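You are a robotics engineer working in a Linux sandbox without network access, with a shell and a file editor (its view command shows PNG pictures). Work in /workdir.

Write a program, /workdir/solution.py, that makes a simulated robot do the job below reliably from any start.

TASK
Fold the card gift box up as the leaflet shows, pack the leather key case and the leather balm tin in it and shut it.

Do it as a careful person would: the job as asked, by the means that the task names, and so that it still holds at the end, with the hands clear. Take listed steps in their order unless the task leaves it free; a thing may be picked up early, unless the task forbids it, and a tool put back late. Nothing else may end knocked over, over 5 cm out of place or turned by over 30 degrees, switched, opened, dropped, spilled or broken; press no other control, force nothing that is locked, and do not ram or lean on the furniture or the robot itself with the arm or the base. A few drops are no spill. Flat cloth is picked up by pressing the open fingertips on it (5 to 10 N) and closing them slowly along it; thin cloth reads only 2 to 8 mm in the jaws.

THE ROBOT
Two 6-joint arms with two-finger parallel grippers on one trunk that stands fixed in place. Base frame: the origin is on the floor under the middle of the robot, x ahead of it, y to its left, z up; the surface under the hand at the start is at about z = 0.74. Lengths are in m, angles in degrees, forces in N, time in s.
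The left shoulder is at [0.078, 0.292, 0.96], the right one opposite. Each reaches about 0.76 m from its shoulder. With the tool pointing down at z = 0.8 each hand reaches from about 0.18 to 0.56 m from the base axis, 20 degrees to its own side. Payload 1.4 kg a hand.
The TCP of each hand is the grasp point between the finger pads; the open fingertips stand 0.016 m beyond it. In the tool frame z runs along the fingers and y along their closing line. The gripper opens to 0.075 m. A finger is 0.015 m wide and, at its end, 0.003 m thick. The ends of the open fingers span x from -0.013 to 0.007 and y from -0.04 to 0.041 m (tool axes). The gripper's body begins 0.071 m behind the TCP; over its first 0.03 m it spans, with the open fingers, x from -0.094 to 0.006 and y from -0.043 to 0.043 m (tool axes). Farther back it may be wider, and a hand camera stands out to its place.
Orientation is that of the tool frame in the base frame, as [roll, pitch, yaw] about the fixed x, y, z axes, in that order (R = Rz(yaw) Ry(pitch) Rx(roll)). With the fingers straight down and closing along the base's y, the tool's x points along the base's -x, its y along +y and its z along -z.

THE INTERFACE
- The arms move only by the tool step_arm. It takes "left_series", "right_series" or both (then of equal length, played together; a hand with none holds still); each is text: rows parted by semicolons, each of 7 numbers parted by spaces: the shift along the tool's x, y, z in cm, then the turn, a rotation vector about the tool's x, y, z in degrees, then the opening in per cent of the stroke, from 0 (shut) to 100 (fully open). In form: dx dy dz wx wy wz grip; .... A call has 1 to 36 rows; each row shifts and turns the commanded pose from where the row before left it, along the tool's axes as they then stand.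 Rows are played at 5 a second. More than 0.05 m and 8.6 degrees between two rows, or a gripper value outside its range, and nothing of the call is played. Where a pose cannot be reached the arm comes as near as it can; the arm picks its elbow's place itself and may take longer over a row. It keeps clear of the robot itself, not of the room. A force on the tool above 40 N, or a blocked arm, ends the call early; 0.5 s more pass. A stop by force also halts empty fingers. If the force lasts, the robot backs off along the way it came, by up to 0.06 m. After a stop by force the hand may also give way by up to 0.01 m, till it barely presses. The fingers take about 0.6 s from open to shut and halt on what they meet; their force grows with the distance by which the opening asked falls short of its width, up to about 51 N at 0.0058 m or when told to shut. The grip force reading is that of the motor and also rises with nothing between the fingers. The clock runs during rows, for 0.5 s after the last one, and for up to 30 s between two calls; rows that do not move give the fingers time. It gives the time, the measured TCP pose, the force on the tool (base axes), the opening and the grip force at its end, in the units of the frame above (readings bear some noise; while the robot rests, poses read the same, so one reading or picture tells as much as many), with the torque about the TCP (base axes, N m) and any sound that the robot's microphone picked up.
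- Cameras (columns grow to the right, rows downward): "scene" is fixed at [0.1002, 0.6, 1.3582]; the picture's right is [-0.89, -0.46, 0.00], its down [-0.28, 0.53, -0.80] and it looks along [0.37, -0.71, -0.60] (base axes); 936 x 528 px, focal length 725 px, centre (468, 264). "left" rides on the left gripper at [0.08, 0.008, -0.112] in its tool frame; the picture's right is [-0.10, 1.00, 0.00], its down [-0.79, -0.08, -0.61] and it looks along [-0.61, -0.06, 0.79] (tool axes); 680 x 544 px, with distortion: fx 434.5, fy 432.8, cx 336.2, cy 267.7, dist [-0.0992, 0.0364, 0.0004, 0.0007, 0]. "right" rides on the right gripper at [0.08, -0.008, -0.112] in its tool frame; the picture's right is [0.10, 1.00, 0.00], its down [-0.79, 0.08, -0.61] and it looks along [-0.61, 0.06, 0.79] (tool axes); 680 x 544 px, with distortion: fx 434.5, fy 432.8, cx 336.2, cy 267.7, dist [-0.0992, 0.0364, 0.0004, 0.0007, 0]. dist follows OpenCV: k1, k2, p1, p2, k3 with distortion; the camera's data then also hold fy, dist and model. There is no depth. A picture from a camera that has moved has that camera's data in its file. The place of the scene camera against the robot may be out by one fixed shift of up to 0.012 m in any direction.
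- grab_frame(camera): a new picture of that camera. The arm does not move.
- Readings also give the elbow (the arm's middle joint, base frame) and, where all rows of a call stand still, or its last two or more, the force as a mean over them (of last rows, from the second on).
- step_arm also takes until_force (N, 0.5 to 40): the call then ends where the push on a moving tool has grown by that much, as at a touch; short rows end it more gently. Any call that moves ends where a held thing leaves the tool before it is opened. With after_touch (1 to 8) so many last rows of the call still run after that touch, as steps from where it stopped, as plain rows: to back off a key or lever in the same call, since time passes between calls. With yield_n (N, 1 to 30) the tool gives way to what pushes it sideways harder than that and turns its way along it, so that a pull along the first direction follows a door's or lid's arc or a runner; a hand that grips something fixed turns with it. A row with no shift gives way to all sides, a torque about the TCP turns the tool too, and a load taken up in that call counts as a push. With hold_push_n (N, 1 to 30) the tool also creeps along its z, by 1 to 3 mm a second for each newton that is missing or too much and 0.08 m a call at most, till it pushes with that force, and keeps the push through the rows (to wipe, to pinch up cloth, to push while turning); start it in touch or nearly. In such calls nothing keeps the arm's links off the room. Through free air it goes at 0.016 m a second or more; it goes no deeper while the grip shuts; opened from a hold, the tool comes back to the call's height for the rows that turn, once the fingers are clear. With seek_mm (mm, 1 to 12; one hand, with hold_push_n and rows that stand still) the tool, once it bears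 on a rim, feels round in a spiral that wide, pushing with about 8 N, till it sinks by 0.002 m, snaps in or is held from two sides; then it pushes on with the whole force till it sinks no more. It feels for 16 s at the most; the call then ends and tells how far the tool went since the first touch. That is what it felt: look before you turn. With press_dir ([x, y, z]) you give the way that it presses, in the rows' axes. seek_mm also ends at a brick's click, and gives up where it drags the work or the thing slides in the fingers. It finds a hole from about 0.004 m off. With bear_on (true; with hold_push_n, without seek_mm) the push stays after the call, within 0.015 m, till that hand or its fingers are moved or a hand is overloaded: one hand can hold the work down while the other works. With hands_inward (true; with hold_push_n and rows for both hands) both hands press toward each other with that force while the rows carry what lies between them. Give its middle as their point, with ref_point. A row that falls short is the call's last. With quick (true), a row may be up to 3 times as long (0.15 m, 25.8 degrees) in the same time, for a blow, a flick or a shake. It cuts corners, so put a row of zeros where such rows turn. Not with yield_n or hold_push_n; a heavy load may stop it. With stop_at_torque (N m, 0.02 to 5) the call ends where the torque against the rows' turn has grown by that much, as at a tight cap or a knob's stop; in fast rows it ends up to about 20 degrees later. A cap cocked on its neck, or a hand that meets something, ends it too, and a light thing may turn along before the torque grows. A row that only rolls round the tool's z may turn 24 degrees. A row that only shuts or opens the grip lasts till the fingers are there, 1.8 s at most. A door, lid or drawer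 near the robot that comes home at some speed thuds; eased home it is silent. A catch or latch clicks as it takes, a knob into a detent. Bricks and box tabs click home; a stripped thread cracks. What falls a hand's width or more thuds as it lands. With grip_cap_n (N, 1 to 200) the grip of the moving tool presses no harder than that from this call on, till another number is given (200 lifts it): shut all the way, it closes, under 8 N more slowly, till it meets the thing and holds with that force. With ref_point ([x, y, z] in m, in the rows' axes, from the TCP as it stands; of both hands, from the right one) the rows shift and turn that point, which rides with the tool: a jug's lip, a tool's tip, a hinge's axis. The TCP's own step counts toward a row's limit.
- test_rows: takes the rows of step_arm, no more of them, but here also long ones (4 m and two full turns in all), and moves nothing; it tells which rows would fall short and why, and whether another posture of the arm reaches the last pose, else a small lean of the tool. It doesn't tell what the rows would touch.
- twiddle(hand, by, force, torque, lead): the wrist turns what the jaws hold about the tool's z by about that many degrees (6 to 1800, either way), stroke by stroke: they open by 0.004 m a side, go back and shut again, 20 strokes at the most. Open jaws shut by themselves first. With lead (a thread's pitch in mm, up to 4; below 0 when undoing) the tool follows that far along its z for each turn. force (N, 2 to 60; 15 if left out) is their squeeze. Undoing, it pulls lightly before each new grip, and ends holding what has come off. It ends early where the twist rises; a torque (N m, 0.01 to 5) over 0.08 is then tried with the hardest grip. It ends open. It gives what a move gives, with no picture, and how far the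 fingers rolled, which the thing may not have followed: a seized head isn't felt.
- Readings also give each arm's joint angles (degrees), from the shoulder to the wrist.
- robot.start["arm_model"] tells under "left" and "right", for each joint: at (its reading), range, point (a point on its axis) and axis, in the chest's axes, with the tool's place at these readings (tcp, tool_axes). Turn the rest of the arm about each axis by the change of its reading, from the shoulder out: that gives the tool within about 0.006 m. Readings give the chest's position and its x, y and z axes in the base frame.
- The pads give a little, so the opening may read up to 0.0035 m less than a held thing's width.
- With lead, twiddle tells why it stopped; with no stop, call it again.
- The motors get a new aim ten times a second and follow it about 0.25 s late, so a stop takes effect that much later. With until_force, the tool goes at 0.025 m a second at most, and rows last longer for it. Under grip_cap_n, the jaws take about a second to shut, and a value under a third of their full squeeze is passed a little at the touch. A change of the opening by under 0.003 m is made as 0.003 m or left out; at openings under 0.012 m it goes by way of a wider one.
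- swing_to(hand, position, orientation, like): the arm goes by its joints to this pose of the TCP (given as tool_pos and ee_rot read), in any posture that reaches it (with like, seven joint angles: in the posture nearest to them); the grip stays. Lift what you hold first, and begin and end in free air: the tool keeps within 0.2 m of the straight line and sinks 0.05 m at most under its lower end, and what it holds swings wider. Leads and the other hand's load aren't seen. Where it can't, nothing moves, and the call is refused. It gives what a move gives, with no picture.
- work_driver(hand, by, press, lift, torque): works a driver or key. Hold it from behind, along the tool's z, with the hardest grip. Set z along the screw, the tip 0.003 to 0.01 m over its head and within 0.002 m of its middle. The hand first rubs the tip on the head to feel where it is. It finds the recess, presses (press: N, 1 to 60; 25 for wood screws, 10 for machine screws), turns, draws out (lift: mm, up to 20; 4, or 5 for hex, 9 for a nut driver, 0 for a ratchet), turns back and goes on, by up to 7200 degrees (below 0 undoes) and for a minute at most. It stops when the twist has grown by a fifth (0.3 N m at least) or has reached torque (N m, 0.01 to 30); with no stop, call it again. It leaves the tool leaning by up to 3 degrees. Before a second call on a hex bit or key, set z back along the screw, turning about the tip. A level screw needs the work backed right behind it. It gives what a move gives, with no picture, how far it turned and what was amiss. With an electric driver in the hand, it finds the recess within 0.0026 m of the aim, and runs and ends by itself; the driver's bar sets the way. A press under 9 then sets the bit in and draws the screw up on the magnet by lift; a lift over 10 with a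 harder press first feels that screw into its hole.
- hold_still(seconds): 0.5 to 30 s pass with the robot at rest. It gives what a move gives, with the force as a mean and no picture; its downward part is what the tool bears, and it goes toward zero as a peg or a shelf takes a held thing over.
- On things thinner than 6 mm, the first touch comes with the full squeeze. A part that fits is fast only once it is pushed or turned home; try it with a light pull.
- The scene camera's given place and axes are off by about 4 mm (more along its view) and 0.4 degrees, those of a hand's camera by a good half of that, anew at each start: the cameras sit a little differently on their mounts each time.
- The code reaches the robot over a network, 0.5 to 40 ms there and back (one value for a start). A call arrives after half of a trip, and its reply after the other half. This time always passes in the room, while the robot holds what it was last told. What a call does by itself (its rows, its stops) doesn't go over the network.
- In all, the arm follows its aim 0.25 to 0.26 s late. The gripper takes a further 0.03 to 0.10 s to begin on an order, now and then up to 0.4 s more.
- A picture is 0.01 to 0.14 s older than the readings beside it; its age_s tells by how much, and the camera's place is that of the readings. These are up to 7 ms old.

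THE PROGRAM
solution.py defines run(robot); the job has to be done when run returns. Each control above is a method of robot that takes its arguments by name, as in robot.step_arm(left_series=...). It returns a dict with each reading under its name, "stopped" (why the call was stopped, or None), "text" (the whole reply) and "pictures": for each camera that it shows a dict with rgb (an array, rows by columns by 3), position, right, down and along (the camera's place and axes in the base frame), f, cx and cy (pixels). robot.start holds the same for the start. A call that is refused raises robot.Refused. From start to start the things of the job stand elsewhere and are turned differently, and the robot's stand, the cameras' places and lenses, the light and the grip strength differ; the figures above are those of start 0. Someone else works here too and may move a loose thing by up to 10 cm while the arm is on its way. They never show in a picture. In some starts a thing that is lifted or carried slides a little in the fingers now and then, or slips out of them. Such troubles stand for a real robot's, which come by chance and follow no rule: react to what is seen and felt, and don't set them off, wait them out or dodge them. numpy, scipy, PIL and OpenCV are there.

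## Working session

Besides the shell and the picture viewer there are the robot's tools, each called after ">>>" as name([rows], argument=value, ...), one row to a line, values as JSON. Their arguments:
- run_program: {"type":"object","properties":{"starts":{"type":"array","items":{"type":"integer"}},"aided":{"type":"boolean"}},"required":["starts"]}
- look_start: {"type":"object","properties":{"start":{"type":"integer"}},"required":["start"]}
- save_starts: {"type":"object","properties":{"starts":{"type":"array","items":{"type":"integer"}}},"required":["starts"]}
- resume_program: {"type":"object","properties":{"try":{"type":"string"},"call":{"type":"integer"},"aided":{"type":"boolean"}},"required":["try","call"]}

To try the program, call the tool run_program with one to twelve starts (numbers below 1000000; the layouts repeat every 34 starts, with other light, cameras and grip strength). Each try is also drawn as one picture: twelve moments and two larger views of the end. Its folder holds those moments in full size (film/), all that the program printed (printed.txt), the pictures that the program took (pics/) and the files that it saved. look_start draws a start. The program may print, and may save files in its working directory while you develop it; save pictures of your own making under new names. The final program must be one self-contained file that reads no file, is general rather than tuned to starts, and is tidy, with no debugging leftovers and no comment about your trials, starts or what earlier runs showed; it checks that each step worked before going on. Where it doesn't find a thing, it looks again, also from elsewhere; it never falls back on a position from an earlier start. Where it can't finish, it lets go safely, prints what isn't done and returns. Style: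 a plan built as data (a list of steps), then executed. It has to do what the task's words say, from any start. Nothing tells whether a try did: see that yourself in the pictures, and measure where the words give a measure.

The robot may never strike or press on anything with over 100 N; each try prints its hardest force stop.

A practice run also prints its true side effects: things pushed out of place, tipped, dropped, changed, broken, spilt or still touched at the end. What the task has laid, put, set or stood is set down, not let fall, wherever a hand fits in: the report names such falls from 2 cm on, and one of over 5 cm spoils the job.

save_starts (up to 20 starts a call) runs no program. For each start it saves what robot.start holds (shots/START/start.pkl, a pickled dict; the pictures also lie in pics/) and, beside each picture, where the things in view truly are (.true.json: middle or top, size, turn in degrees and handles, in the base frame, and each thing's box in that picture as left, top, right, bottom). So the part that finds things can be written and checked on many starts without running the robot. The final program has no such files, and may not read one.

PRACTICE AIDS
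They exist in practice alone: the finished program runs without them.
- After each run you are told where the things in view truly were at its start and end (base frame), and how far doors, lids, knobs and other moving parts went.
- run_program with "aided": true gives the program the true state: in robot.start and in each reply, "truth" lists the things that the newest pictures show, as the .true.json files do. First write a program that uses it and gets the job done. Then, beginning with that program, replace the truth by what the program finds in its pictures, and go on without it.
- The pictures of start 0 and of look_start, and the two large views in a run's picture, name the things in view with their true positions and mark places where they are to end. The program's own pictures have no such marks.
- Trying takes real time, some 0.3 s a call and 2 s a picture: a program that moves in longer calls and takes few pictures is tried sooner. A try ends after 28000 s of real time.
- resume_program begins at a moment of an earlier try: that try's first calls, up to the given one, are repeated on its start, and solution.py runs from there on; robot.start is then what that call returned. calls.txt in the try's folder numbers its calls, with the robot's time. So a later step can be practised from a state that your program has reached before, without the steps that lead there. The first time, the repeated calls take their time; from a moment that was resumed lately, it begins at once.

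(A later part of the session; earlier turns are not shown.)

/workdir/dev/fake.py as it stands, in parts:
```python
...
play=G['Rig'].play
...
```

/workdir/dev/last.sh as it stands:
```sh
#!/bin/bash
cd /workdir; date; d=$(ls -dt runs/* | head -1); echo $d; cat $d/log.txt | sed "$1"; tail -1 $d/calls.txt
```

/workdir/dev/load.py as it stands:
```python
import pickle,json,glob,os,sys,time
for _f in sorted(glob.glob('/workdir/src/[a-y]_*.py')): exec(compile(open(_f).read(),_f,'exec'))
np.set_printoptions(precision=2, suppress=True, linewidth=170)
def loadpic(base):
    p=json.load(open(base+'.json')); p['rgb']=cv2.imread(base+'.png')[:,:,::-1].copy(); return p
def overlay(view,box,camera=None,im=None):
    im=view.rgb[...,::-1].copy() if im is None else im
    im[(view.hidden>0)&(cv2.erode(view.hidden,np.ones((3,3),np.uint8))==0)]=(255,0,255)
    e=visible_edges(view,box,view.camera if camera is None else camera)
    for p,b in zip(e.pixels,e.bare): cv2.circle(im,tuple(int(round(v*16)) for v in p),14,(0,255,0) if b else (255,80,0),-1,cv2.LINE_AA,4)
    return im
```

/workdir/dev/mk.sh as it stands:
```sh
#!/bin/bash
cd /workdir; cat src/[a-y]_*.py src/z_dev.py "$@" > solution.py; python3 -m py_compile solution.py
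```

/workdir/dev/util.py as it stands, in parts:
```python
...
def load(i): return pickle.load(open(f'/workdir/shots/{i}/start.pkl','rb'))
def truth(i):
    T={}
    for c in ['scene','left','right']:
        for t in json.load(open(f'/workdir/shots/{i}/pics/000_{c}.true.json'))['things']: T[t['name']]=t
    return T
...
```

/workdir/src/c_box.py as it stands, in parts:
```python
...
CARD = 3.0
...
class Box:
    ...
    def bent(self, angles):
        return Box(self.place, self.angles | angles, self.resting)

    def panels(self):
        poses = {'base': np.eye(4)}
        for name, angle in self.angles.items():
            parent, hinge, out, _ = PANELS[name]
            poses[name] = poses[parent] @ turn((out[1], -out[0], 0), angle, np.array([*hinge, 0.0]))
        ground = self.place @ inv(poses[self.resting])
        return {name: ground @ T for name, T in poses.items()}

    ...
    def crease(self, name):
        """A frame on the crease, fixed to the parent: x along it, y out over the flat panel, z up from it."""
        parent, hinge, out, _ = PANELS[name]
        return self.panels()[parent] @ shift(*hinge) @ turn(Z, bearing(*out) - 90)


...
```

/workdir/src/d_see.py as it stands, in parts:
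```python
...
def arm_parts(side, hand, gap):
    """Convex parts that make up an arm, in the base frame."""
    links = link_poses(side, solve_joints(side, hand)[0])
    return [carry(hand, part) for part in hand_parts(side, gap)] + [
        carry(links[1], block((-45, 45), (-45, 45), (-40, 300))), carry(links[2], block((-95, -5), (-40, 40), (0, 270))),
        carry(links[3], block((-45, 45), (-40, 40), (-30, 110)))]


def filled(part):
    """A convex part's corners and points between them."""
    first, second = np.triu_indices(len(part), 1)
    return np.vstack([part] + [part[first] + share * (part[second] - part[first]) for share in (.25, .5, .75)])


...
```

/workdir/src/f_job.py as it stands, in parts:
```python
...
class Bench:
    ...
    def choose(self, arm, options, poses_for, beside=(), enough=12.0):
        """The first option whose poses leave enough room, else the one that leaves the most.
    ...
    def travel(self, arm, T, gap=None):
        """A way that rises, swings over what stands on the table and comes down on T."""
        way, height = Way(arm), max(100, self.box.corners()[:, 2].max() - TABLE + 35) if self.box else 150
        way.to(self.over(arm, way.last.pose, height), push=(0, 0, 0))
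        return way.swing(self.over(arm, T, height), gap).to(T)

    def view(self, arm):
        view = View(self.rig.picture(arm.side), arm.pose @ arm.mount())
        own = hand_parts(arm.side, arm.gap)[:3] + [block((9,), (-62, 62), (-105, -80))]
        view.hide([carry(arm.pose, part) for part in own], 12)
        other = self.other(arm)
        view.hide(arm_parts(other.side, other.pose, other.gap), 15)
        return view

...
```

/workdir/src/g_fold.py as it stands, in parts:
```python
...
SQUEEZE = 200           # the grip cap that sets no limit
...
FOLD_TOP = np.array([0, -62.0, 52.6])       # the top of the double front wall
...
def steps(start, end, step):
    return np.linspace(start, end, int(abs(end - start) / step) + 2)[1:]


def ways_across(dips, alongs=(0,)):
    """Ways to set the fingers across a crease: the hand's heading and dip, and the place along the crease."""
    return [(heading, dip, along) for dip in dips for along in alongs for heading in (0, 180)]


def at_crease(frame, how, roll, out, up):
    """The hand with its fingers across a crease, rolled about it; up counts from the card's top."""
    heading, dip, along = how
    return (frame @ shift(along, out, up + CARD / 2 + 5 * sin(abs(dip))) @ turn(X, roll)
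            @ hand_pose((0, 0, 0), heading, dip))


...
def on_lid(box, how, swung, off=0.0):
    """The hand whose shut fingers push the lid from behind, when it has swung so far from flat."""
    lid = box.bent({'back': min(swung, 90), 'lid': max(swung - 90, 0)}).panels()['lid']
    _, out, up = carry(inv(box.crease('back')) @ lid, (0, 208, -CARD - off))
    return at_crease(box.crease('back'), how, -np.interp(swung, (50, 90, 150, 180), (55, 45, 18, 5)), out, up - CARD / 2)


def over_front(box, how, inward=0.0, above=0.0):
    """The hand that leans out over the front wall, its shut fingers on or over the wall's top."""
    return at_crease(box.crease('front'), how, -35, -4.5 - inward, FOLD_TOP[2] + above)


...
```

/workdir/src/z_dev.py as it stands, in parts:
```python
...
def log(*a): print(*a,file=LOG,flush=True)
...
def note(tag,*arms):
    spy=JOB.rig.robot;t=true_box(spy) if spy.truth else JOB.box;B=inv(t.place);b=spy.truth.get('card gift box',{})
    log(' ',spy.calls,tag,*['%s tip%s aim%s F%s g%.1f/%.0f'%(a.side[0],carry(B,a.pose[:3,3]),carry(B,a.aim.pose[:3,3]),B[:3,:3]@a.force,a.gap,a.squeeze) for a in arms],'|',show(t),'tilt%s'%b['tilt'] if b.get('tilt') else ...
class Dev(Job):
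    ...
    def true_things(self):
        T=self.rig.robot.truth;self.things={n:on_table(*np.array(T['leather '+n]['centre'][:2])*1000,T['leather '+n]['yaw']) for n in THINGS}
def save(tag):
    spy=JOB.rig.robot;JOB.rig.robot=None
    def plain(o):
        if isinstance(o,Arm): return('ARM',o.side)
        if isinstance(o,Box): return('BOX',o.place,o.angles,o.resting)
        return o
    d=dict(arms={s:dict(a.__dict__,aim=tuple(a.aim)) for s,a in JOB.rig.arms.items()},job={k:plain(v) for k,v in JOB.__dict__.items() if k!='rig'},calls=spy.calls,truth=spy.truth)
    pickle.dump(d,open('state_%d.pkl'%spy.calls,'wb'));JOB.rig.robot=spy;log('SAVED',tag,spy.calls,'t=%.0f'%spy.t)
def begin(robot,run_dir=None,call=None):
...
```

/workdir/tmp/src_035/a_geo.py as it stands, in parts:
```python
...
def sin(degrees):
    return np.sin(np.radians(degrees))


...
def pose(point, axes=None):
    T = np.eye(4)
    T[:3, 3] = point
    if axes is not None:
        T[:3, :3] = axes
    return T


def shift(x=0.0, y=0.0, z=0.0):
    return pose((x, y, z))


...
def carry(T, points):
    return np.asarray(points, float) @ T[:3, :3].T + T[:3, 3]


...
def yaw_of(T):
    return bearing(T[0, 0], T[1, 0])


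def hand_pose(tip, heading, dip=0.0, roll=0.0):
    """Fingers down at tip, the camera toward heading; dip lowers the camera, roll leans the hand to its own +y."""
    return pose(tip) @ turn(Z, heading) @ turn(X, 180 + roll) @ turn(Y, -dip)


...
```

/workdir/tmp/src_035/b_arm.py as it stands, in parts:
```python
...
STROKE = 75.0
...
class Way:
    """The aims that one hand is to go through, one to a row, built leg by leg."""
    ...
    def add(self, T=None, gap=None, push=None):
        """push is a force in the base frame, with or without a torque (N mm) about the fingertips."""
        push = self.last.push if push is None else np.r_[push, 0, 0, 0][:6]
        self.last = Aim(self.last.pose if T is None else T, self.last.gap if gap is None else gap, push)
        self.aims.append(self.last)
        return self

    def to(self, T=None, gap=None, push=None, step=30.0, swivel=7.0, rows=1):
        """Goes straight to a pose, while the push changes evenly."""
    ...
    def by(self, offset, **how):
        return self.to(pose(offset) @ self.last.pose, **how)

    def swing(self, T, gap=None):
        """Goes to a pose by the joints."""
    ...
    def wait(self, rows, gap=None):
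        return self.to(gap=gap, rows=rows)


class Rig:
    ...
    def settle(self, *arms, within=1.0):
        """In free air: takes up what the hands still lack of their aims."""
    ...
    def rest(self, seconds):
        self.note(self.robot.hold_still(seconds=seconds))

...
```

```bash
cd /workdir && dev/last.sh 's/fr=.*in=[0-9]*//; s/s+=.*be+=[0-9]*//; s/s-=.*be-=[0-9]*//'
```

```text
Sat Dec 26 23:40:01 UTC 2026
runs/038_start9
   chose r [ 0 10  0] room 22
  242 look r 0.61 438.0 126.3 164.1 w-=3 | true 438.8 125.5 164.2 
  247 pinched r tip[-90.7 196.7  -4.5] aim[-94.5 195.1   0.1] F[-3.9 -1.4 23.6] g56.6/14 | 440.6 124.8 164.4  ba=39  w+=91  tilt39
  249 roll10 r tip[-88.1 196.7   0.9] aim[-95.1 195.2   6.4] F[-4.1  0.  24.4] g55.8/9 | 440.6 124.8 164.4  ba=39  w+=91  w-=16 tilt39
  251 roll20 r tip[-84.8 197.4   5.3] aim[-93.4 195.2  11.1] F[-2.5 -0.6 25.9] g54.2/10 | 440.6 124.8 164.4  ba=39  w+=91  w-=30 tilt39
  253 roll30 r tip[-90.2 197.    6.5] aim[-91.7 195.2  15.3] F[-1.8  0.4 19.9] g39.4/6 | 440.3 125.1 164.2  ba=39  w+=91  w-=35 tilt39
  255 roll40 r tip[-87.6 196.4   8.7] aim[-88.2 195.2  18.8] F[-4.5 -0.  22. ] g39.0/14 | 440.3 125.1 164.2  ba=39  w+=91  w-=44 tilt39
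  258 unrolled r tip[-109.8  195.1    0. ] aim[-109.5  195.4    1.3] F[ 4.8  3.7 17.1] g56.9/0 | 440.0 125.4 164.3  ba=39  w+=91  w-=16 tilt39
  259 gripped r tip[-94.7 193.5  30.6] aim[-84.5 196.2  21.4] F[-7.8 -4.7  4.5] g6.2/21 | 436.6 126.8 164.4  ba=39  w+=90  w-=67 tilt39
  262 bent r tip[-45.6 194.3   5.8] aim[-46.5 197.6   7.3] F[-0.7  0.4  7.9] g8.2/1 | 442.0 127.0 164.5  ba=38  w+=90  w-=163 tilt39
  264 released r tip[-69.2 196.1  84.9] aim[-70.4 200.2  83.7] F[-0.3  1.4 -2.4] g40.2/0 | 447.9 127.9 163.7  ba=38  w+=90  w-=95 tilt38
  265 look r 0.57 444.9 130.7 164.0 w-=95 | true 447.9 127.9 163.7 w-=95
SAVED wing- 265 t=554
   chose l [ 0 10  0] room 27
  268 look l 0.72 448.4 129.2 163.7 fl=3 | true 447.9 127.9 163.7 
  274 pinched l tip[  5.1 254.9  -3.8] aim[ -0.  254.3   1.6] F[ 2.3  0.  21.9] g58.1/10 | 447.2 127.4 163.8  ba=38  w+=90  w-=95 tilt38
  276 roll10 l tip[  7.9 251.3  -0. ] aim[ -0.1 254.3   8. ] F[-2.5  4.4 24.1] g57.3/13 | 447.3 127.6 163.7  ba=38 fl=16  w+=90  w-=95 tilt38
  278 roll20 l tip[  9.5 248.8   3.9] aim[ -0.1 252.5  12.9] F[-1.2  3.9 23.4] g55.0/10 | 447.3 127.6 163.7  ba=38 fl=30  w+=90  w-=95 tilt38
  280 roll30 l tip[  9.9 246.5   7.2] aim[ -0.1 249.7  17.2] F[-1.2  3.4 23.6] g51.1/8 | 447.3 127.6 163.7  ba=38 fl=43  w+=90  w-=95 tilt38
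  282 roll40 l tip[  9.4 249.2   7.7] aim[ -0.4 248.1  20.6] F[-2.7  3.6 21.3] g42.5/6 | 447.8 129.5 163.7  ba=39 fl=47  w+=90  w-=95 tilt39
  285 unrolled l tip[  1.5 270.8   0.2] aim[ -0.  272.    2.9] F[ 8.2 -5.6 15.4] g56.9/0 | 447.7 131.1 163.9  ba=39 fl=15  w+=90  w-=95 tilt39
  286 gripped l tip[  2.2 242.8  34.4] aim[ -0.1 247.   23. ] F[ 3.5 -1.6  5.2] g2.0/51 | 445.3 135.5 164.7  ba=39 fl=88  w+=90  w-=95 tilt39
  289 bent l tip[  3.7 211.8   8.7] aim[  0.8 212.9  14.7] F[-0.8  0.4  5.2] g5.9/3 | 450.9 131.3 163.3  ba=39 fl=153  w+=90  w-=95 tilt39
  291 released l tip[  0.7 244.6  86.1] aim[  1.9 245.6  85.4] F[10.6 -7.2 -1.2] g40.2/0 | 449.2 132.0 164.1  ba=39 fl=88  w+=90  w-=95 tilt39
  292 look l 0.47 445.4 132.3 163.9 fl=91 | true 449.2 132.0 164.1 fl=88
SAVED flap 292 t=603
   chose l [180  12   0] room 42
  293 took wall l tip[  2.4 -28.3  92.6] aim[  0.1 -28.5  93.6] F[0.7 0.1 0.9] g8.6/51 | 448.2 128.0 164.1  ba=39 fl=88  w+=90  w-=95 tilt38
  294 carried l tip[  2.9 -64.2  16.3] aim[ -0.8 -64.8  16. ] F[-4.2  2.8  0. ] g8.6/51 | 399.2 18.2 180.0  ba=39 fl=88  w+=90  w-=95 
  296 look l 0.64 396.4 20.8 179.9 ba=41 li=-5 | true 399.2 18.2 180.0 ba=39
SAVED upright 296 t=613
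296 613.4 s grab_frame
```

```bash
cd /workdir && cat > dev/x10.py <<'EOF'
def pack(j,name,spot):
    arm=j.left;start=j.things[name]
    at=lambda place,heading,dip,lift=0:hand_pose(place[:3,3]+(5+5*sin(abs(dip))+lift)*Z,heading,dip)
    goal=j.box.place@shift(*spot,CARD/2);yb=yaw_of(j.box.place)
    if name=='key case': opts=[(yaw_of(start)+a,yb+b,d) for d in(0,10,-10) for a in(0,180) for b in(90,270)]
    else: opts=[(a,yb+b,d) for d in(0,10,-10) for a in(180,150,210,120,240) for b in(0,90,270)]
    o=j.choose(arm,opts,lambda o:[at(start,o[0],o[2]),at(goal,o[1],o[2]),at(goal,o[1],o[2],70)])
    j.rig.play(j.travel(arm,at(start,o[0],o[2],35),STROKE));j.rig.settle(arm,within=1.5)
    j.rig.play(Way(arm).to(at(start,o[0],o[2]),step=10).to(gap=0,rows=6),grip_cap_n=20);note('took',arm)
    j.rig.play(Way(arm).by(70*Z,step=20).swing(at(goal,o[1],o[2],70)));j.rig.settle(arm,within=1.5);j.view(arm)
    j.rig.play(Way(arm).to(at(goal,o[1],o[2],5),step=15).to(at(goal,o[1],o[2]),push=-2*Z,rows=3).wait(1));note('down',arm)
    j.rig.play(Way(arm).to(gap=arm.gap+10,push=0*Z,rows=4).by(85*Z,step=20),grip_cap_n=SQUEEZE);j.view(arm);note('up',arm)
    T=j.rig.robot.truth['leather '+name];log(name,carry(inv(j.box.place),np.array(T['centre'])*1000),T['yaw'])
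def shutting(box,how,back,lid,off=0.0):
    """upper finger on the lid, lower one on the back wall"""
    fr=box.crease('back');P=box.bent({'back':back,'lid':lid}).panels()
    low=carry(inv(fr)@P['back'],(0,np.interp(lid,(0,90),(104,104)),-CARD/2-off))
    return low
def experiment(robot):
    j=begin(robot,'038_start9',296);L,R=j.left,j.right;j.true_things()
    pack(j,'key case',(-36,3));pack(j,'balm tin',(30,3));save('packed')
    hl=j.choose(L,ways_across((0,10,-10,20)),lambda how:[over_front(j.box,how),over_front(j.box,how,0,40)])
    hr=j.choose(R,ways_across((0,10,-10,20)),lambda how:[on_lid(j.box,how,a) for a in(40,90,150,180)]+[on_lid(j.box,how,40,20)@shift(z=-100)]);j.hl,j.hr=hl,hr
    j.rig.play(j.travel(L,over_front(j.box,hl,0,10),0),j.travel(R,on_lid(j.box,hr,40,20)@shift(z=-100),0));j.rig.settle(L)
    j.rig.play(Way(L).to(over_front(j.box,hl),rows=2).to(push=-16*Z,rows=3),Way(R).to(on_lid(j.box,hr,40,20)));note('pinned',L,R)
    a0=40
    for a1 in(60,80,95,110,125,140,150):
        w=Way(R)
        for a in steps(a0,a1,7): w.add(on_lid(j.box,hr,a))
        j.rig.play(w.wait(1));j.view(L);note('swung%d'%a1,R);a0=a1
    save('swung')
EOF
dev/mk.sh dev/x10.py && python3 dev/fake.py 9
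```

```text
   chose l [139.  90.   0.] room 46
key case [ -57.8 -346.8    8.5] -41.0
   chose l [ 180. -180.    0.] room 67
balm tin [  40.2 -358.8    8.5] -82.0
SAVED packed 310 t=30
   chose l [180   0   0] room 95
   chose r [0 0 0] room 39
SAVED swung 329 t=47
```

>>> resume_program(try="038_start9", call=296, aided=true)

```text
start 9: the program ran to its end; ended at 672 s after 37 calls; force stops 0; side effects: none; picture: runs/039_start9/film.png
truly, at the start (base frame, m): card gift box middle [0.448, -0.058, 0.741], turned 148.0 degrees; leather key case middle [0.567, 0.209, 0.75], turned -21.0 degrees; card gift box inside top [0.447, -0.059, 0.743], turned 148.0 degrees; leather balm tin middle [0.443, 0.249, 0.75], turned -82.0 degrees; card gift box lid flap middle [0.311, -0.28, 0.741], turned to 0.0 degrees (shut 90.0, open 0.0); card gift box left lid wing middle [0.438, -0.266, 0.741], turned to 0.0 degrees (shut 90.0, open 0.0); card gift box lid middle [0.354, -0.21, 0.741], turned to -0.0 degrees (shut 90.0, open 0.0); card gift box right lid wing middle [0.267, -0.16, 0.741], turned to 0.0 degrees (shut 90.0, open 0.0); card gift box back wall middle [0.4, -0.136, 0.741], turned to -0.0 degrees (shut 90.0, open 0.0); card gift box left back ear middle [0.495, -0.195, 0.741], turned to 0.0 degrees (shut 90.0, open 0.0); card gift box right back ear middle [0.305, -0.077, 0.741], turned to 0.0 degrees (shut 90.0, open 0.0)
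truly, at the end (base frame, m): card gift box middle [0.427, 0.04, 0.741], turned 178.0 degrees; leather key case middle [0.463, 0.046, 0.753], turned -92.0 degrees; card gift box inside top [0.427, 0.038, 0.743], turned 178.0 degrees; card gift box right front ear middle [0.371, 0.105, 0.767], turned to 89.6 degrees (shut 90.0, open 0.0); card gift box front wall middle [0.429, 0.107, 0.767], turned to 89.5 degrees (shut 90.0, open 0.0); card gift box inner wall middle [0.429, 0.1, 0.768], turned to 94.3 degrees (shut 90.0, open 0.0); card gift box wall top middle [0.429, 0.103, 0.793], turned to 84.9 degrees (shut 90.0, open 0.0); card gift box right side middle [0.34, 0.043, 0.767], turned to 89.1 degrees (shut 90.0, open 0.0); card gift box right back ear middle [0.366, -0.023, 0.767], turned to 86.8 degrees (shut 90.0, open 0.0); card gift box back wall middle [0.424, -0.048, 0.756], turned to 34.6 degrees (shut 90.0, open 0.0); card gift box left back ear middle [0.483, -0.028, 0.767], turned to 85.2 degrees (shut 90.0, open 0.0); card gift box left side middle [0.513, 0.037, 0.767], turned to 89.1 degrees (shut 90.0, open 0.0); card gift box right lid wing middle [0.34, -0.107, 0.824], turned to 90.5 degrees (shut 90.0, open 0.0); card gift box lid middle [0.421, -0.118, 0.807], turned to 1.3 degrees (shut 90.0, open 0.0); card gift box left lid wing middle [0.502, -0.113, 0.824], turned to 94.9 degrees (shut 90.0, open 0.0); card gift box lid flap middle [0.42, -0.156, 0.86], turned to 89.5 degrees (shut 90.0, open 0.0)
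truly, parts that move: card gift box lid flap turns from 90 (shut) to 0 (open) degrees: 0 at the start, 0 to 154.5 on the way, 89.5 at the end; card gift box left lid wing turns from 90 (shut) to 0 (open) degrees: 0 at the start, 0 to 163.7 on the way, 94.9 at the end; card gift box lid turns from 90 (shut) to 0 (open) degrees: -0 at the start, -1.2 to 1.6 on the way, 1.3 at the end; card gift box right lid wing turns from 90 (shut) to 0 (open) degrees: 0 at the start, 0 to 90.8 on the way, 90.5 at the end; card gift box back wall turns from 90 (shut) to 0 (open) degrees: -0 at the start, -0 to 39.3 on the way, 34.6 at the end; card gift box left back ear turns from 90 (shut) to 0 (open) degrees: 0 at the start, 0 to 85.7 on the way, 85.2 at the end; card gift box right back ear turns from 90 (shut) to 0 (open) degrees: 0 at the start, 0 to 87.5 on the way, 86.8 at the end; card gift box right side turns from 90 (shut) to 0 (open) degrees: 89.2 at the start, 89.1 to 89.2 on the way, 89.1 at the end
```

```bash
cd /workdir && dev/last.sh 's/s+=[0-9]* fe+=[0-9]*//; s/s-=.*fe-=[0-9]*//'
```

```text
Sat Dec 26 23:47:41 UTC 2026
runs/039_start9
   chose l [139.  90.   0.] room 46
  301 took l tip[ -54.4 -346.4    0.2] aim[ -58.  -346.8    3.5] F[ 0.3 -0.1  0.2] g47.6/20 | 399.3 18.1 180.0 fr=89 to=86 in=93 ba=39 fl=88  be+=87 w+=90  be-=85 w-=95 
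  305 down l tip[-34.2   0.    3.5] aim[-36.    3.    6.5] F[-2.7  1.5  3.5] g47.6/20 | 399.2 18.2 180.0 fr=89 to=86 in=93 ba=39 fl=88  be+=87 w+=90  be-=85 w-=95 
  307 up l tip[-36.7   0.9  92. ] aim[-36.    3.   91.5] F[ 1.8 -1.8 -2.9] g57.7/0 | 399.2 18.2 180.0 fr=89 to=86 in=93 ba=39 fl=88  be+=87 w+=90  be-=85 w-=95 
key case [-34.8  -0.8  11.5] -90.0
   chose l [ 180. -180.    0.] room 67
  311 took l tip[  42.3 -358.8    1.6] aim[  40.  -358.9    3.5] F[0.6 0.  0.8] g51.1/18 | 399.3 18.1 180.0 fr=89 to=86 in=93 ba=39 fl=88  be+=87 w+=90  be-=85 w-=95 
   STOP 312 stopped in row 5 (left hand): the held thing left the tool; the commanded pose is now the measured one
   TEXT 312 stopped in row 5 (left hand): the held thing left the tool; the commanded pose is now the measured one
  314 down l tip[ 31.  -92.1   0.8] aim[ 25.6 -86.5   6.5] F[ 0.5 -2.5  2. ] g0.0/4 | 403.2 -68.4 185.7 fr=90 to=85 in=94 ba=39 fl=88  be+=87 w+=90  be-=85 w-=95 
  316 up l tip[ 27.6 -93.1  92. ] aim[ 25.5 -94.1  91.5] F[ 5.2 -6.7 -1.1] g10.1/0 | 403.6 -76.0 185.5 fr=90 to=85 in=94 ba=39 fl=88  be+=87 w+=90  be-=85 w-=95 
balm tin [  37.2 -355.8    8.5] -82.0
SAVED packed 316 t=656
   chose l [180   0   0] room 95
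   chose r [0 0 0] room 39
  319 pinned l tip[ 53.1 -79.7   2.6] aim[ 27.1 -46.8  54.1] F[-5.1  0.3 -0.5] g0.0/40 r tip[ 21.7 206.5  74.2] aim[ 19.6 204.8  73.3] F[-0.2 -0.6  0.8] g0.0/40 | 424.9 32.6 178.3 fr=90 to=85 in=94 ba=15 li=-1 fl=122  be+=87 w+=90  be-=85 w-=95 
  321 swung60 r tip[ 21.7 164.7 122.8] aim[ 21.6 162.5 121. ] F[-0.6  2.4  0.2] g0.0/39 | 426.6 40.0 177.9 fr=90 to=85 in=94 ba=36 li=2 fl=123  be+=87 w+=90  be-=85 w-=95 
  323 swung80 r tip[ 23.8 116.  140.6] aim[ 23.2 116.7 138.8] F[ 0.9 -0.5 -2.5] g0.0/40 | 426.6 40.0 177.9 fr=90 to=85 in=94 ba=35 li=1 fl=90  be+=87 w+=90  be-=85 w-=95 
  325 swung95 r tip[ 23.5  84.7 142. ] aim[ 24.4  84.3 141.4] F[ 1.7  1.5 -0.9] g0.0/39 | 426.6 40.0 177.9 fr=90 to=85 in=94 ba=35 li=1 fl=90  be+=87 w+=90  be-=85 w-=95 
  327 swung110 r tip[ 25.4  61.4 138. ] aim[ 25.2  61.3 137.1] F[-2.6 -0.7  0.6] g0.0/40 | 426.6 40.0 177.9 fr=90 to=85 in=94 ba=35 li=1 fl=90  be+=87 w+=90  be-=85 w-=95 
  329 swung125 r tip[ 27.   41.  126.9] aim[ 26.   40.1 126.9] F[ 8.1  4.  -0.7] g0.0/39 | 426.6 40.0 177.9 fr=90 to=85 in=94 ba=35 li=1 fl=90  be+=87 w+=90  be-=85 w-=95 
  331 swung140 r tip[ 26.4  23.  111.7] aim[ 26.6  22.2 111.6] F[ 2.2  2.2 -0.4] g0.0/40 | 426.6 40.0 178.0 fr=90 to=85 in=94 ba=35 li=1 fl=90  be+=87 w+=90  be-=85 w-=95 
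  333 swung150 r tip[27.  13.7 98.9] aim[27.  12.8 99.1] F[3.6 3.1 0.1] g0.0/39 | 426.6 40.0 178.0 fr=90 to=85 in=94 ba=35 li=1 fl=90  be+=87 w+=90  be-=85 w-=95 
SAVED swung 333 t=672
333 672.1 s grab_frame
```

```bash
cd /workdir && python3 - <<'EOF'
s=open('dev/x10.py').read()
s=s.replace("    pack(j,'key case',(-36,3));pack(j,'balm tin',(30,3));save('packed')\n","")
s=s.replace("note('pinned',L,R)","note('pinned',L,R);save('pinned')")
open('dev/x11.py','w').write(s)
EOF
dev/mk.sh dev/x11.py
```

```text
(no output)
```

>>> resume_program(try="038_start9", call=296, aided=true)

```text
start 9: the program ran to its end; ended at 629 s after 17 calls; force stops 0; side effects: order box roll is still touched; order box lid is still touched; picture: runs/040_start9/film.png
truly, at the start (base frame, m): card gift box middle [0.448, -0.058, 0.741], turned 148.0 degrees; leather key case middle [0.567, 0.209, 0.75], turned -21.0 degrees; card gift box inside top [0.447, -0.059, 0.743], turned 148.0 degrees; leather balm tin middle [0.443, 0.249, 0.75], turned -82.0 degrees; card gift box lid flap middle [0.311, -0.28, 0.741], turned to 0.0 degrees (shut 90.0, open 0.0); card gift box left lid wing middle [0.438, -0.266, 0.741], turned to 0.0 degrees (shut 90.0, open 0.0); card gift box lid middle [0.354, -0.21, 0.741], turned to -0.0 degrees (shut 90.0, open 0.0); card gift box right lid wing middle [0.267, -0.16, 0.741], turned to 0.0 degrees (shut 90.0, open 0.0); card gift box back wall middle [0.4, -0.136, 0.741], turned to -0.0 degrees (shut 90.0, open 0.0); card gift box left back ear middle [0.495, -0.195, 0.741], turned to 0.0 degrees (shut 90.0, open 0.0); card gift box right back ear middle [0.305, -0.077, 0.741], turned to 0.0 degrees (shut 90.0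, open 0.0)
truly, at the end (base frame, m): card gift box middle [0.399, 0.018, 0.742], turned -180.0 degrees; leather key case middle [0.457, 0.365, 0.75], turned -41.0 degrees; card gift box inside top [0.399, 0.017, 0.744], turned -180.0 degrees; card gift box wall top middle [0.399, 0.082, 0.793], turned to 87.2 degrees (shut 90.0, open 0.0); card gift box lid middle [0.399, 0.006, 0.827], turned to 57.2 degrees (shut 90.0, open 0.0); card gift box lid flap middle [0.399, 0.069, 0.841], turned to 88.4 degrees (shut 90.0, open 0.0); card gift box front wall middle [0.399, 0.085, 0.767], turned to 90.3 degrees (shut 90.0, open 0.0); card gift box inner wall middle [0.399, 0.078, 0.768], turned to 91.9 degrees (shut 90.0, open 0.0); card gift box right lid wing middle [0.317, 0.018, 0.812], turned to 90.5 degrees (shut 90.0, open 0.0); card gift box back wall middle [0.399, -0.048, 0.769], turned to 90.5 degrees (shut 90.0, open 0.0); card gift box left side middle [0.486, 0.019, 0.768], turned to 89.1 degrees (shut 90.0, open 0.0); card gift box right side middle [0.312, 0.019, 0.768], turned to 89.1 degrees (shut 90.0, open 0.0); card gift box right back ear middle [0.341, -0.045, 0.769], turned to 90.1 degrees (shut 90.0, open 0.0); gift box leaflet middle [0.775, -0.064, 0.873], turned -93.0 degrees
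truly, parts that move: card gift box lid flap turns from 90 (shut) to 0 (open) degrees: 0 at the start, 0 to 88.4 on the way, 88.4 at the end; card gift box left lid wing turns from 90 (shut) to 0 (open) degrees: 0 at the start, 0 to 94.9 on the way, 94.9 at the end; card gift box lid turns from 90 (shut) to 0 (open) degrees: -0 at the start, -0.1 to 57.2 on the way, 57.2 at the end; card gift box right lid wing turns from 90 (shut) to 0 (open) degrees: 0 at the start, 0 to 90.5 on the way, 90.5 at the end; card gift box back wall turns from 90 (shut) to 0 (open) degrees: -0 at the start, -0 to 90.5 on the way, 90.5 at the end; card gift box left back ear turns from 90 (shut) to 0 (open) degrees: 0 at the start, 0 to 90.1 on the way, 90.1 at the end; card gift box right back ear turns from 90 (shut) to 0 (open) degrees: 0 at the start, 0 to 90.1 on the way, 90.1 at the end; card gift box wall top turns from 90 (shut) to 0 (open) degrees: 86.4 at the start, 86.4 to 87.2 on the way, 87.2 at the end
```

```bash
cd /workdir && dev/last.sh 's/s+=[0-9]* fe+=[0-9]*//; s/s-=.*fe-=[0-9]*//'
```

```text
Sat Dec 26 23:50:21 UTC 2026
runs/040_start9
   chose l [180   0   0] room 95
   chose r [0 0 0] room 39
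  299 pinned l tip[  2.6 -64.9  48.8] aim[  0.  -62.   54.1] F[-1.7  0.  17.8] g0.0/39 r tip[  1.5 189.2  71.8] aim[  0.  189.7  73.3] F[-0.3  0.6  0.9] g0.0/39 | 399.2 18.2 180.0 fr=90 to=86 in=93 ba=39 fl=88  be+=87 w+=90  be-=85 w-=95 
SAVED pinned 299 t=620
  301 swung60 r tip[  0.8 138.8 120.2] aim[  0.  139.8 121. ] F[-2.7 -0.1 -1. ] g0.0/40 | 399.2 18.2 180.0 fr=90 to=87 in=92 ba=59 li=2 fl=88  be+=87 w+=90  be-=87 w-=95 
  303 swung80 r tip[  0.2  93.6 137.8] aim[  0.   94.  138.8] F[ 5.5  1.7 -1.9] g0.0/39 | 399.2 18.2 180.0 fr=90 to=87 in=92 ba=77 li=4 fl=88  be+=89 w+=90  be-=89 w-=95 
  305 swung95 r tip[ -0.3  62.8 139.4] aim[  0.   61.6 141.4] F[8.9 3.2 0.2] g0.0/39 | 399.2 18.2 180.0 fr=90 to=87 in=92 ba=89 li=6 fl=88  be+=90 w+=90  be-=90 w-=95 
  307 swung110 r tip[  0.8  42.3 134.3] aim[  0.1  38.7 137.1] F[ 3.1  3.4 -0.3] g0.0/40 | 399.2 18.4 180.2 fr=90 to=87 in=92 ba=90 li=16 fl=88  be+=90 w+=90  be-=90 w-=95 tilt1
  309 swung125 r tip[  0.4  21.7 124.7] aim[  0.1  17.5 126.9] F[3.3 3.4 0.5] g0.0/39 | 399.2 18.4 180.2 fr=90 to=87 in=92 ba=90 li=31 fl=88  be+=90 w+=90  be-=90 w-=95 tilt1
  311 swung140 r tip[  0.2   4.5 111.3] aim[ -0.   -0.3 111.6] F[2.2 3.9 0.5] g0.0/39 | 399.2 18.4 180.2 fr=90 to=87 in=92 ba=90 li=46 fl=88  be+=90 w+=90  be-=90 w-=95 tilt1
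  313 swung150 r tip[ 0.3 -5.  98.7] aim[-0.  -9.7 99.1] F[2.6 4.9 1. ] g0.0/39 | 399.2 18.4 180.2 fr=90 to=87 in=92 ba=90 li=57 fl=88  be+=90 w+=90  be-=90 w-=95 tilt1
SAVED swung 313 t=629
313 629.2 s grab_frame
```

```bash
cd /workdir && cat > dev/x12.py <<'EOF'
def experiment(robot):
    j=begin(robot,'040_start9',313);L,R=j.left,j.right;hl,hr=j.hl,j.hr
    nrm=lambda a:j.box.bent({'back':90,'lid':a-90}).panels()['lid'][:3,2]
    horn=lambda inward,up:at_crease(j.box.crease('front'),hl,-25,-4.5-inward,FOLD_TOP[2]+up)
    j.rig.play(Way(L).to(push=0*Z,rows=3).to(horn(0,6),rows=2).wait(1));note('unpinned',L,R)
    j.rig.play(Way(L).to(horn(10,4),rows=3).wait(1));j.view(L);note('horn',L,R)
    a0=150
    for a1 in(156,161,166):
        w=Way(R)
        for a in steps(a0,a1,3): w.add(on_lid(j.box,hr,a),push=3.5*nrm(a))
        j.rig.play(w.wait(1));j.view(L);note('swung%d'%a1,L,R);a0=a1
    j.rig.play(Way(L).to(horn(-15,10),rows=2).to(L.aim.pose@shift(y=0,z=-50)@pose((0,0,0)),rows=2).by(-30*j.box.place[:3,1]).wait(1,STROKE));j.view(L);note('away',L,R);save('tucked')
    for a1,f in((172,4),(176,5),(180,6),(180,10),(180,16)):
        j.rig.play(Way(R).to(on_lid(j.box,hr,a1),push=f*nrm(a1),rows=3).wait(2));note('press%d %d'%(a1,f),R)
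    j.rig.rest(3);save('pressed')
    j.rig.play(Way(R).to(push=0*Z,rows=4).by(60*Z,step=10));note('off',R);j.view(L);note('off',R)
    j.rig.rest(10);j.view(L);note('later',R)
EOF
dev/mk.sh dev/x12.py
```

```text
(no output)
```

>>> resume_program(try="040_start9", call=313, aided=true)

```text
start 9: the program ran to its end; ended at 659 s after 21 calls; force stops 0; side effects: order box lid is still touched; order box flap is still touched; picture: runs/041_start9/film.png
truly, at the start (base frame, m): card gift box middle [0.448, -0.058, 0.741], turned 148.0 degrees; leather key case middle [0.567, 0.209, 0.75], turned -21.0 degrees; card gift box inside top [0.447, -0.059, 0.743], turned 148.0 degrees; leather balm tin middle [0.443, 0.249, 0.75], turned -82.0 degrees; card gift box lid flap middle [0.311, -0.28, 0.741], turned to 0.0 degrees (shut 90.0, open 0.0); card gift box left lid wing middle [0.438, -0.266, 0.741], turned to 0.0 degrees (shut 90.0, open 0.0); card gift box lid middle [0.354, -0.21, 0.741], turned to -0.0 degrees (shut 90.0, open 0.0); card gift box right lid wing middle [0.267, -0.16, 0.741], turned to 0.0 degrees (shut 90.0, open 0.0); card gift box back wall middle [0.4, -0.136, 0.741], turned to -0.0 degrees (shut 90.0, open 0.0); card gift box left back ear middle [0.495, -0.195, 0.741], turned to 0.0 degrees (shut 90.0, open 0.0); card gift box right back ear middle [0.305, -0.077, 0.741], turned to 0.0 degrees (shut 90.0, open 0.0)
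truly, at the end (base frame, m): card gift box middle [0.396, 0.046, 0.741], turned -179.0 degrees; leather key case middle [0.457, 0.365, 0.75], turned -41.0 degrees; card gift box inside top [0.396, 0.044, 0.743], turned -179.0 degrees; card gift box lid middle [0.396, 0.018, 0.833], turned to 56.9 degrees (shut 90.0, open 0.0); card gift box lid flap middle [0.395, 0.078, 0.859], turned to 86.5 degrees (shut 90.0, open 0.0); card gift box wall top middle [0.395, 0.109, 0.793], turned to 87.3 degrees (shut 90.0, open 0.0); card gift box front wall middle [0.395, 0.112, 0.767], turned to 89.4 degrees (shut 90.0, open 0.0); card gift box inner wall middle [0.395, 0.105, 0.768], turned to 91.9 degrees (shut 90.0, open 0.0); card gift box right lid wing middle [0.314, 0.031, 0.821], turned to 90.4 degrees (shut 90.0, open 0.0); card gift box back wall middle [0.397, -0.025, 0.767], turned to 81.6 degrees (shut 90.0, open 0.0); card gift box right back ear middle [0.338, -0.019, 0.767], turned to 89.0 degrees (shut 90.0, open 0.0); card gift box left side middle [0.483, 0.047, 0.767], turned to 89.1 degrees (shut 90.0, open 0.0); card gift box right side middle [0.309, 0.045, 0.767], turned to 89.1 degrees (shut 90.0, open 0.0); gift box leaflet middle [0.775, -0.064, 0.873], turned -93.0 degrees
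truly, parts that move: card gift box lid flap turns from 90 (shut) to 0 (open) degrees: 0 at the start, 0 to 112.3 on the way, 86.5 at the end; card gift box left lid wing turns from 90 (shut) to 0 (open) degrees: 0 at the start, 0 to 94.9 on the way, 94.9 at the end; card gift box lid turns from 90 (shut) to 0 (open) degrees: -0 at the start, -0.1 to 69.7 on the way, 56.9 at the end; card gift box right lid wing turns from 90 (shut) to 0 (open) degrees: 0 at the start, 0 to 90.5 on the way, 90.4 at the end; card gift box back wall turns from 90 (shut) to 0 (open) degrees: -0 at the start, -0 to 90.5 on the way, 81.6 at the end; card gift box left back ear turns from 90 (shut) to 0 (open) degrees: 0 at the start, 0 to 90.1 on the way, 90.1 at the end; card gift box right back ear turns from 90 (shut) to 0 (open) degrees: 0 at the start, 0 to 90.1 on the way, 89 at the end; card gift box wall top turns from 90 (shut) to 0 (open) degrees: 86.4 at the start, 86.4 to 87.3 on the way, 87.3 at the end
```

```bash
cd /workdir && dev/last.sh 's/s+=[0-9]* fe+=[0-9]*//; s/s-=.*fe-=[0-9]*//'
```

```text
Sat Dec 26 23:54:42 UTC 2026
runs/041_start9
  314 unpinned l tip[  2.6 -61.1  59.5] aim[  0.  -60.2  60.1] F[ 0.4 -2.1 -3.1] g0.0/39 r tip[ 0.4 -3.5 98.8] aim[ 0.  -8.1 99.1] F[2.4 3.7 0.6] g0.0/39 | 399.2 20.0 180.0 fr=89 to=87 in=92 ba=90 li=57 fl=88  be+=90 w+=90  be-=90 w-=95 
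  316 horn l tip[  2.5 -54.3  55.2] aim[ -0.1 -50.   58.1] F[ 1.9 -2.  -0.1] g0.0/39 r tip[ 0.3 -3.4 98.9] aim[-0.  -7.9 99.1] F[1.7 3.6 1.9] g0.0/39 | 399.2 20.2 180.1 fr=89 to=87 in=92 ba=90 li=57 fl=98  be+=90 w+=90  be-=90 w-=95 
  318 swung156 l tip[  2.  -53.   53.4] aim[  0.9 -45.9  58.1] F[ 2.2 -1.6 -0.4] g0.0/40 r tip[ 0.7 -7.3 91.8] aim[ 0.9 -8.4 90.8] F[7.7 7.3 1.9] g0.0/40 | 400.1 24.3 180.1 fr=89 to=87 in=92 ba=90 li=62 fl=107  be+=90 w+=90  be-=90 w-=95 
   TEXT 319 right hand out of reach, approached as far as the arm can: row 2 (row 2: the arm would meet the other arm; short by 0.005 m and 1.0 degrees)
  320 swung161 l tip[  2.  -52.5  53.4] aim[  2.5 -51.7  53.3] F[ 2.2 -2.9 -0.9] g0.0/40 r tip[  0.6 -10.   85.7] aim[  1.4 -10.7  85.6] F[3.  4.3 1.9] g0.0/39 | 400.1 24.6 180.1 fr=89 to=87 in=92 ba=90 li=66 fl=112  be+=90 w+=90  be-=90 w-=95 
   TEXT 321 right hand out of reach, approached as far as the arm can: row 1 (row 1: the arm would meet the other arm; short by 0.019 m and 3.0 degrees)
  322 swung166 l tip[  2.  -52.4  53.4] aim[  2.5 -51.6  53.3] F[ 2.2 -2.1 -0.3] g0.0/39 r tip[  0.6 -10.   85.7] aim[  1.4 -10.7  85.6] F[2.6 4.7 3.1] g0.0/39 | 400.1 24.6 180.1 fr=89 to=87 in=92 ba=90 li=66 fl=112  be+=90 w+=90  be-=90 w-=95 
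  324 away l tip[  2.  -93.8 102.5] aim[   2.1 -101.1   99.4] F[-1.1  0.6 -0.7] g74.9/0 r tip[  0.4 -10.4  85.3] aim[  1.1 -10.7  85.6] F[1.7 3.2 2. ] g0.0/39 | 399.8 24.6 180.2 fr=89 to=87 in=92 ba=90 li=67 fl=89  be+=90 w+=90  be-=90 w-=95 
SAVED tucked 324 t=638
   TEXT 325 right hand out of reach, approached as far as the arm can: row 3 (row 3: the arm would meet the other arm; short by 0.011 m and 2.0 degrees)
  325 press172 4 r tip[  0.9 -12.1  80.6] aim[  1.7 -12.8  80.4] F[3.9 5.7 9.3] g0.0/39 | 399.8 24.6 180.2 fr=89 to=87 in=92 ba=90 li=70 fl=89  be+=90 w+=90  be-=90 w-=95 
   TEXT 326 right hand out of reach, approached as far as the arm can: row 1 (row 1: the arm would meet the other arm; short by 0.014 m and 2.0 degrees)
  326 press176 5 r tip[  1.  -11.9  80.6] aim[  1.8 -12.6  80.4] F[3.7 5.7 8.8] g0.0/39 | 399.8 24.8 180.2 fr=89 to=87 in=92 ba=90 li=70 fl=89  be+=90 w+=90  be-=90 w-=95 
   TEXT 327 right hand out of reach, approached as far as the arm can: row 1 (row 1: the arm would meet the other arm; short by 0.018 m and 3.0 degrees)
  327 press180 6 r tip[  1.  -11.9  80.5] aim[  1.8 -12.6  80.3] F[2.8 5.3 7.7] g0.0/40 | 399.8 24.8 180.2 fr=89 to=87 in=92 ba=90 li=70 fl=88  be+=90 w+=90  be-=90 w-=95 
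   TEXT 328 right hand out of reach, approached as far as the arm can: row 1 (row 1: the arm would meet the other arm; short by 0.023 m and 4.0 degrees)
  328 press180 10 r tip[  1.  -11.9  80.5] aim[  1.8 -12.6  80.3] F[3.3 6.1 8.4] g0.0/39 | 399.8 24.8 180.2 fr=89 to=87 in=92 ba=90 li=70 fl=88  be+=90 w+=90  be-=90 w-=95 
   TEXT 329 right hand out of reach, approached as far as the arm can: row 1 (row 1: the arm would meet the other arm; short by 0.031 m and 5.0 degrees)
  329 press180 16 r tip[  0.8 -12.   80.5] aim[  1.6 -12.7  80.3] F[3.1 5.3 8.4] g0.0/39 | 399.6 24.8 180.3 fr=89 to=87 in=92 ba=90 li=70 fl=88  be+=90 w+=90  be-=90 w-=95 
SAVED pressed 330 t=646
  331 off r tip[  0.6   8.3 112.5] aim[ -2.3   7.8 140.3] F[ 3.7  3.5 -1.2] g0.0/39 | 395.6 45.2 180.6 fr=89 to=87 in=92 ba=82 li=57 fl=86  be+=89 w+=90  be-=90 w-=95 
  332 off r tip[  0.7   8.2 112.5] aim[ -2.2   7.7 140.3] F[ 3.7  3.5 -1.2] g0.0/39 | 395.7 45.1 180.7 fr=89 to=87 in=92 ba=82 li=57 fl=86  be+=89 w+=90  be-=90 w-=95 
  334 later r tip[  0.6   8.8 112.5] aim[ -2.1   8.5 140.3] F[ 2.8  2.9 -0.7] g0.0/39 | 395.7 45.9 180.7 fr=89 to=87 in=92 ba=82 li=57 fl=86  be+=89 w+=90  be-=90 w-=95 
334 659.0 s grab_frame
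```

```bash
cd /workdir && cat > tmp/t.py <<'EOF'
exec(open('/workdir/dev/load.py').read())
def dist(Lp,gl,Rp,gr):
    A=[filled(filled(p)[::3]) for p in arm_parts('left',Lp,gl)];B=[filled(filled(p)[::3]) for p in arm_parts('right',Rp,gr)]
    return np.array([[cKDTree(a).query(b)[0].min() for b in B] for a in A]).round()
for f in('runs/041_start9/state_330.pkl','runs/041_start9/state_324.pkl'):
    d=pickle.load(open(f,'rb'));a=d['arms'];print(dist(a['left']['read'],a['left']['gap'],a['right']['read'],0));print(a['left']['read'][:3],a['right']['read'][:3])
EOF
python3 tmp/t.py; grep -h "other arm" runs/0[0-3]*/log.txt | head
```

```text
[[ 97. 101. 101. 127. 163. 167. 368. 194. 125.]
 [ 26.  40.  13.  34.  70.  87. 279.  98.  31.]
 [ 73.  91.  43.  56. 100. 116. 289. 110.  44.]
 [104. 123.  73.  84. 129. 161. 309. 118.  61.]
 [133. 152. 107. 127. 150. 149. 312. 154. 115.]
 [138. 157. 118. 150. 143. 134. 305. 178. 152.]
 [327. 340. 301. 295. 280. 267. 330. 278. 280.]
 [195. 211. 158. 122. 183. 201. 287.  93.  87.]
 [120. 138.  88.  97. 140. 172. 289.  88.  73.]]
[[ -1.     0.06   0.07 400.59]
 [  0.02   0.89  -0.45 109.81]
 [ -0.09  -0.45  -0.89 848.06]] [[ -1.    -0.05   0.03 399.51]
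 [ -0.05   0.98   0.19  41.93]
 [ -0.04   0.19  -0.98 822.58]]
[[100. 103. 111. 138. 174. 176. 382. 208. 138.]
 [ 31.  43.  22.  44.  81.  93. 293. 112.  42.]
 [ 76.  96.  51.  65. 109. 123. 303. 124.  57.]
 [107. 127.  81.  93. 137. 168. 321. 132.  75.]
 [137. 158. 115. 137. 160. 158. 326. 167. 129.]
 [143. 163. 126. 161. 154. 144. 319. 190. 165.]
 [330. 344. 306. 307. 290. 277. 338. 290. 291.]
 [196. 212. 159. 136. 189. 208. 297. 108. 102.]
 [123. 143.  95. 106. 149. 179. 299. 103.  86.]]
[[ -1.     0.06   0.07 400.49]
 [  0.02   0.89  -0.45 109.81]
 [ -0.09  -0.45  -0.89 847.96]] [[ -1.    -0.06   0.02 400.19]
 [ -0.05   0.97   0.26  40.03]
 [ -0.03   0.25  -0.97 827.5 ]]
   TEXT 38 left hand out of reach, approached as far as the arm can: row 20 (row 20: the arm would meet the other arm; short by 0.016 m and 2.0 degrees)
   STOP 170 stopped in row 21 (left hand): the arm was blocked (arm near the other arm); the commanded pose is now the measured one
   TEXT 171 right hand out of reach, approached as far as the arm can: row 1 (row 1: the arm would meet the other arm; short by 0.006 m and 1.0 degrees)
   TEXT 202 left hand out of reach, approached as far as the arm can: row 1 (row 1: the arm would meet the other arm; short by 0.005 m and 2.0 degrees)
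```

```bash
cd /workdir && python3 - <<'EOF'
s=open('src/g_fold.py').read()
s=s.replace("(0, 208, -CARD - off))","(0, 192, -CARD - off))").replace("(50, 90, 150, 180), (55, 45, 18, 5))","(50, 90, 150, 180), (58, 45, 32, 28))")
open('src/g_fold.py','w').write(s)
s=open('dev/x12.py').read()
s=s.replace("'040_start9',313","'040_start9',299").replace("    j.rig.play(Way(L).to(push=0*Z,rows=3).to(horn(0,6)","""    nrm=lambda a:j.box.bent({'back':min(a,90),'lid':max(a-90,0)}).panels()['lid'][:3,2]
    hr=(*hr[:2],15);w=Way(R).to(on_lid(j.box,hr,40,12))
    for a in steps(40,148,7): w.add(on_lid(j.box,hr,a),push=np.interp(a,(40,90,150),(0,2,4.5))*nrm(a))
    j.rig.play(w.wait(1));note('swung',L,R);save('swung')
    j.rig.play(Way(L).to(push=0*Z,rows=3).to(horn(0,6)""").replace("a0=150","a0=148").replace("3.5*nrm","4.5*nrm").replace(".by(-30*j.box.place[:3,1]).wait(1,STROKE)",".by(-60*j.box.place[:3,1])").replace("(172,4),(176,5),(180,6),(180,10),(180,16)","(172,5),(176,6),(180,8),(180,12),(180,18)")
open('dev/x12.py','w').write(s)
EOF
dev/mk.sh dev/x12.py
```

```text
(no output)
```

>>> resume_program(try="040_start9", call=299, aided=true)

```text
start 9: the program ran to its end; ended at 657 s after 22 calls; force stops 0; side effects: order box lid is still touched; picture: runs/042_start9/film.png
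truly, at the start (base frame, m): card gift box middle [0.448, -0.058, 0.741], turned 148.0 degrees; leather key case middle [0.567, 0.209, 0.75], turned -21.0 degrees; card gift box inside top [0.447, -0.059, 0.743], turned 148.0 degrees; leather balm tin middle [0.443, 0.249, 0.75], turned -82.0 degrees; card gift box lid flap middle [0.311, -0.28, 0.741], turned to 0.0 degrees (shut 90.0, open 0.0); card gift box left lid wing middle [0.438, -0.266, 0.741], turned to 0.0 degrees (shut 90.0, open 0.0); card gift box lid middle [0.354, -0.21, 0.741], turned to -0.0 degrees (shut 90.0, open 0.0); card gift box right lid wing middle [0.267, -0.16, 0.741], turned to 0.0 degrees (shut 90.0, open 0.0); card gift box back wall middle [0.4, -0.136, 0.741], turned to -0.0 degrees (shut 90.0, open 0.0); card gift box left back ear middle [0.495, -0.195, 0.741], turned to 0.0 degrees (shut 90.0, open 0.0); card gift box right back ear middle [0.305, -0.077, 0.741], turned to 0.0 degrees (shut 90.0, open 0.0)
truly, at the end (base frame, m): card gift box middle [0.4, 0.036, 0.741], turned 179.0 degrees; leather key case middle [0.457, 0.365, 0.75], turned -41.0 degrees; card gift box inside top [0.4, 0.035, 0.743], turned 179.0 degrees; leather balm tin middle [0.359, 0.377, 0.75], turned -82.0 degrees; card gift box lid middle [0.4, 0.005, 0.833], turned to 58.1 degrees (shut 90.0, open 0.0); card gift box lid flap middle [0.401, 0.065, 0.86], turned to 89.4 degrees (shut 90.0, open 0.0); card gift box right lid wing middle [0.318, 0.022, 0.822], turned to 90.4 degrees (shut 90.0, open 0.0); card gift box wall top middle [0.402, 0.1, 0.793], turned to 87.2 degrees (shut 90.0, open 0.0); card gift box front wall middle [0.402, 0.103, 0.767], turned to 89.4 degrees (shut 90.0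, open 0.0); card gift box inner wall middle [0.401, 0.096, 0.768], turned to 92.0 degrees (shut 90.0, open 0.0); card gift box back wall middle [0.399, -0.035, 0.767], turned to 79.1 degrees (shut 90.0, open 0.0); card gift box right back ear middle [0.341, -0.026, 0.767], turned to 88.9 degrees (shut 90.0, open 0.0); card gift box right front ear middle [0.344, 0.101, 0.767], turned to 89.6 degrees (shut 90.0, open 0.0); card gift box right side middle [0.314, 0.038, 0.767], turned to 89.7 degrees (shut 90.0, open 0.0); card gift box left side middle [0.487, 0.034, 0.767], turned to 89.7 degrees (shut 90.0, open 0.0); gift box leaflet middle [0.775, -0.064, 0.873], turned -93.0 degrees
truly, parts that move: card gift box lid flap turns from 90 (shut) to 0 (open) degrees: 0 at the start, 0 to 116.5 on the way, 89.4 at the end; card gift box left lid wing turns from 90 (shut) to 0 (open) degrees: 0 at the start, 0 to 94.9 on the way, 94.9 at the end; card gift box lid turns from 90 (shut) to 0 (open) degrees: -0 at the start, -0.1 to 93.9 on the way, 58.1 at the end; card gift box right lid wing turns from 90 (shut) to 0 (open) degrees: 0 at the start, 0 to 90.5 on the way, 90.4 at the end; card gift box back wall turns from 90 (shut) to 0 (open) degrees: -0 at the start, -0 to 90.5 on the way, 79.1 at the end; card gift box left back ear turns from 90 (shut) to 0 (open) degrees: 0 at the start, 0 to 90.1 on the way, 90 at the end; card gift box right back ear turns from 90 (shut) to 0 (open) degrees: 0 at the start, 0 to 90.1 on the way, 88.9 at the end; card gift box wall top turns from 90 (shut) to 0 (open) degrees: 86.4 at the start, 86.4 to 87.3 on the way, 87.2 at the end
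```

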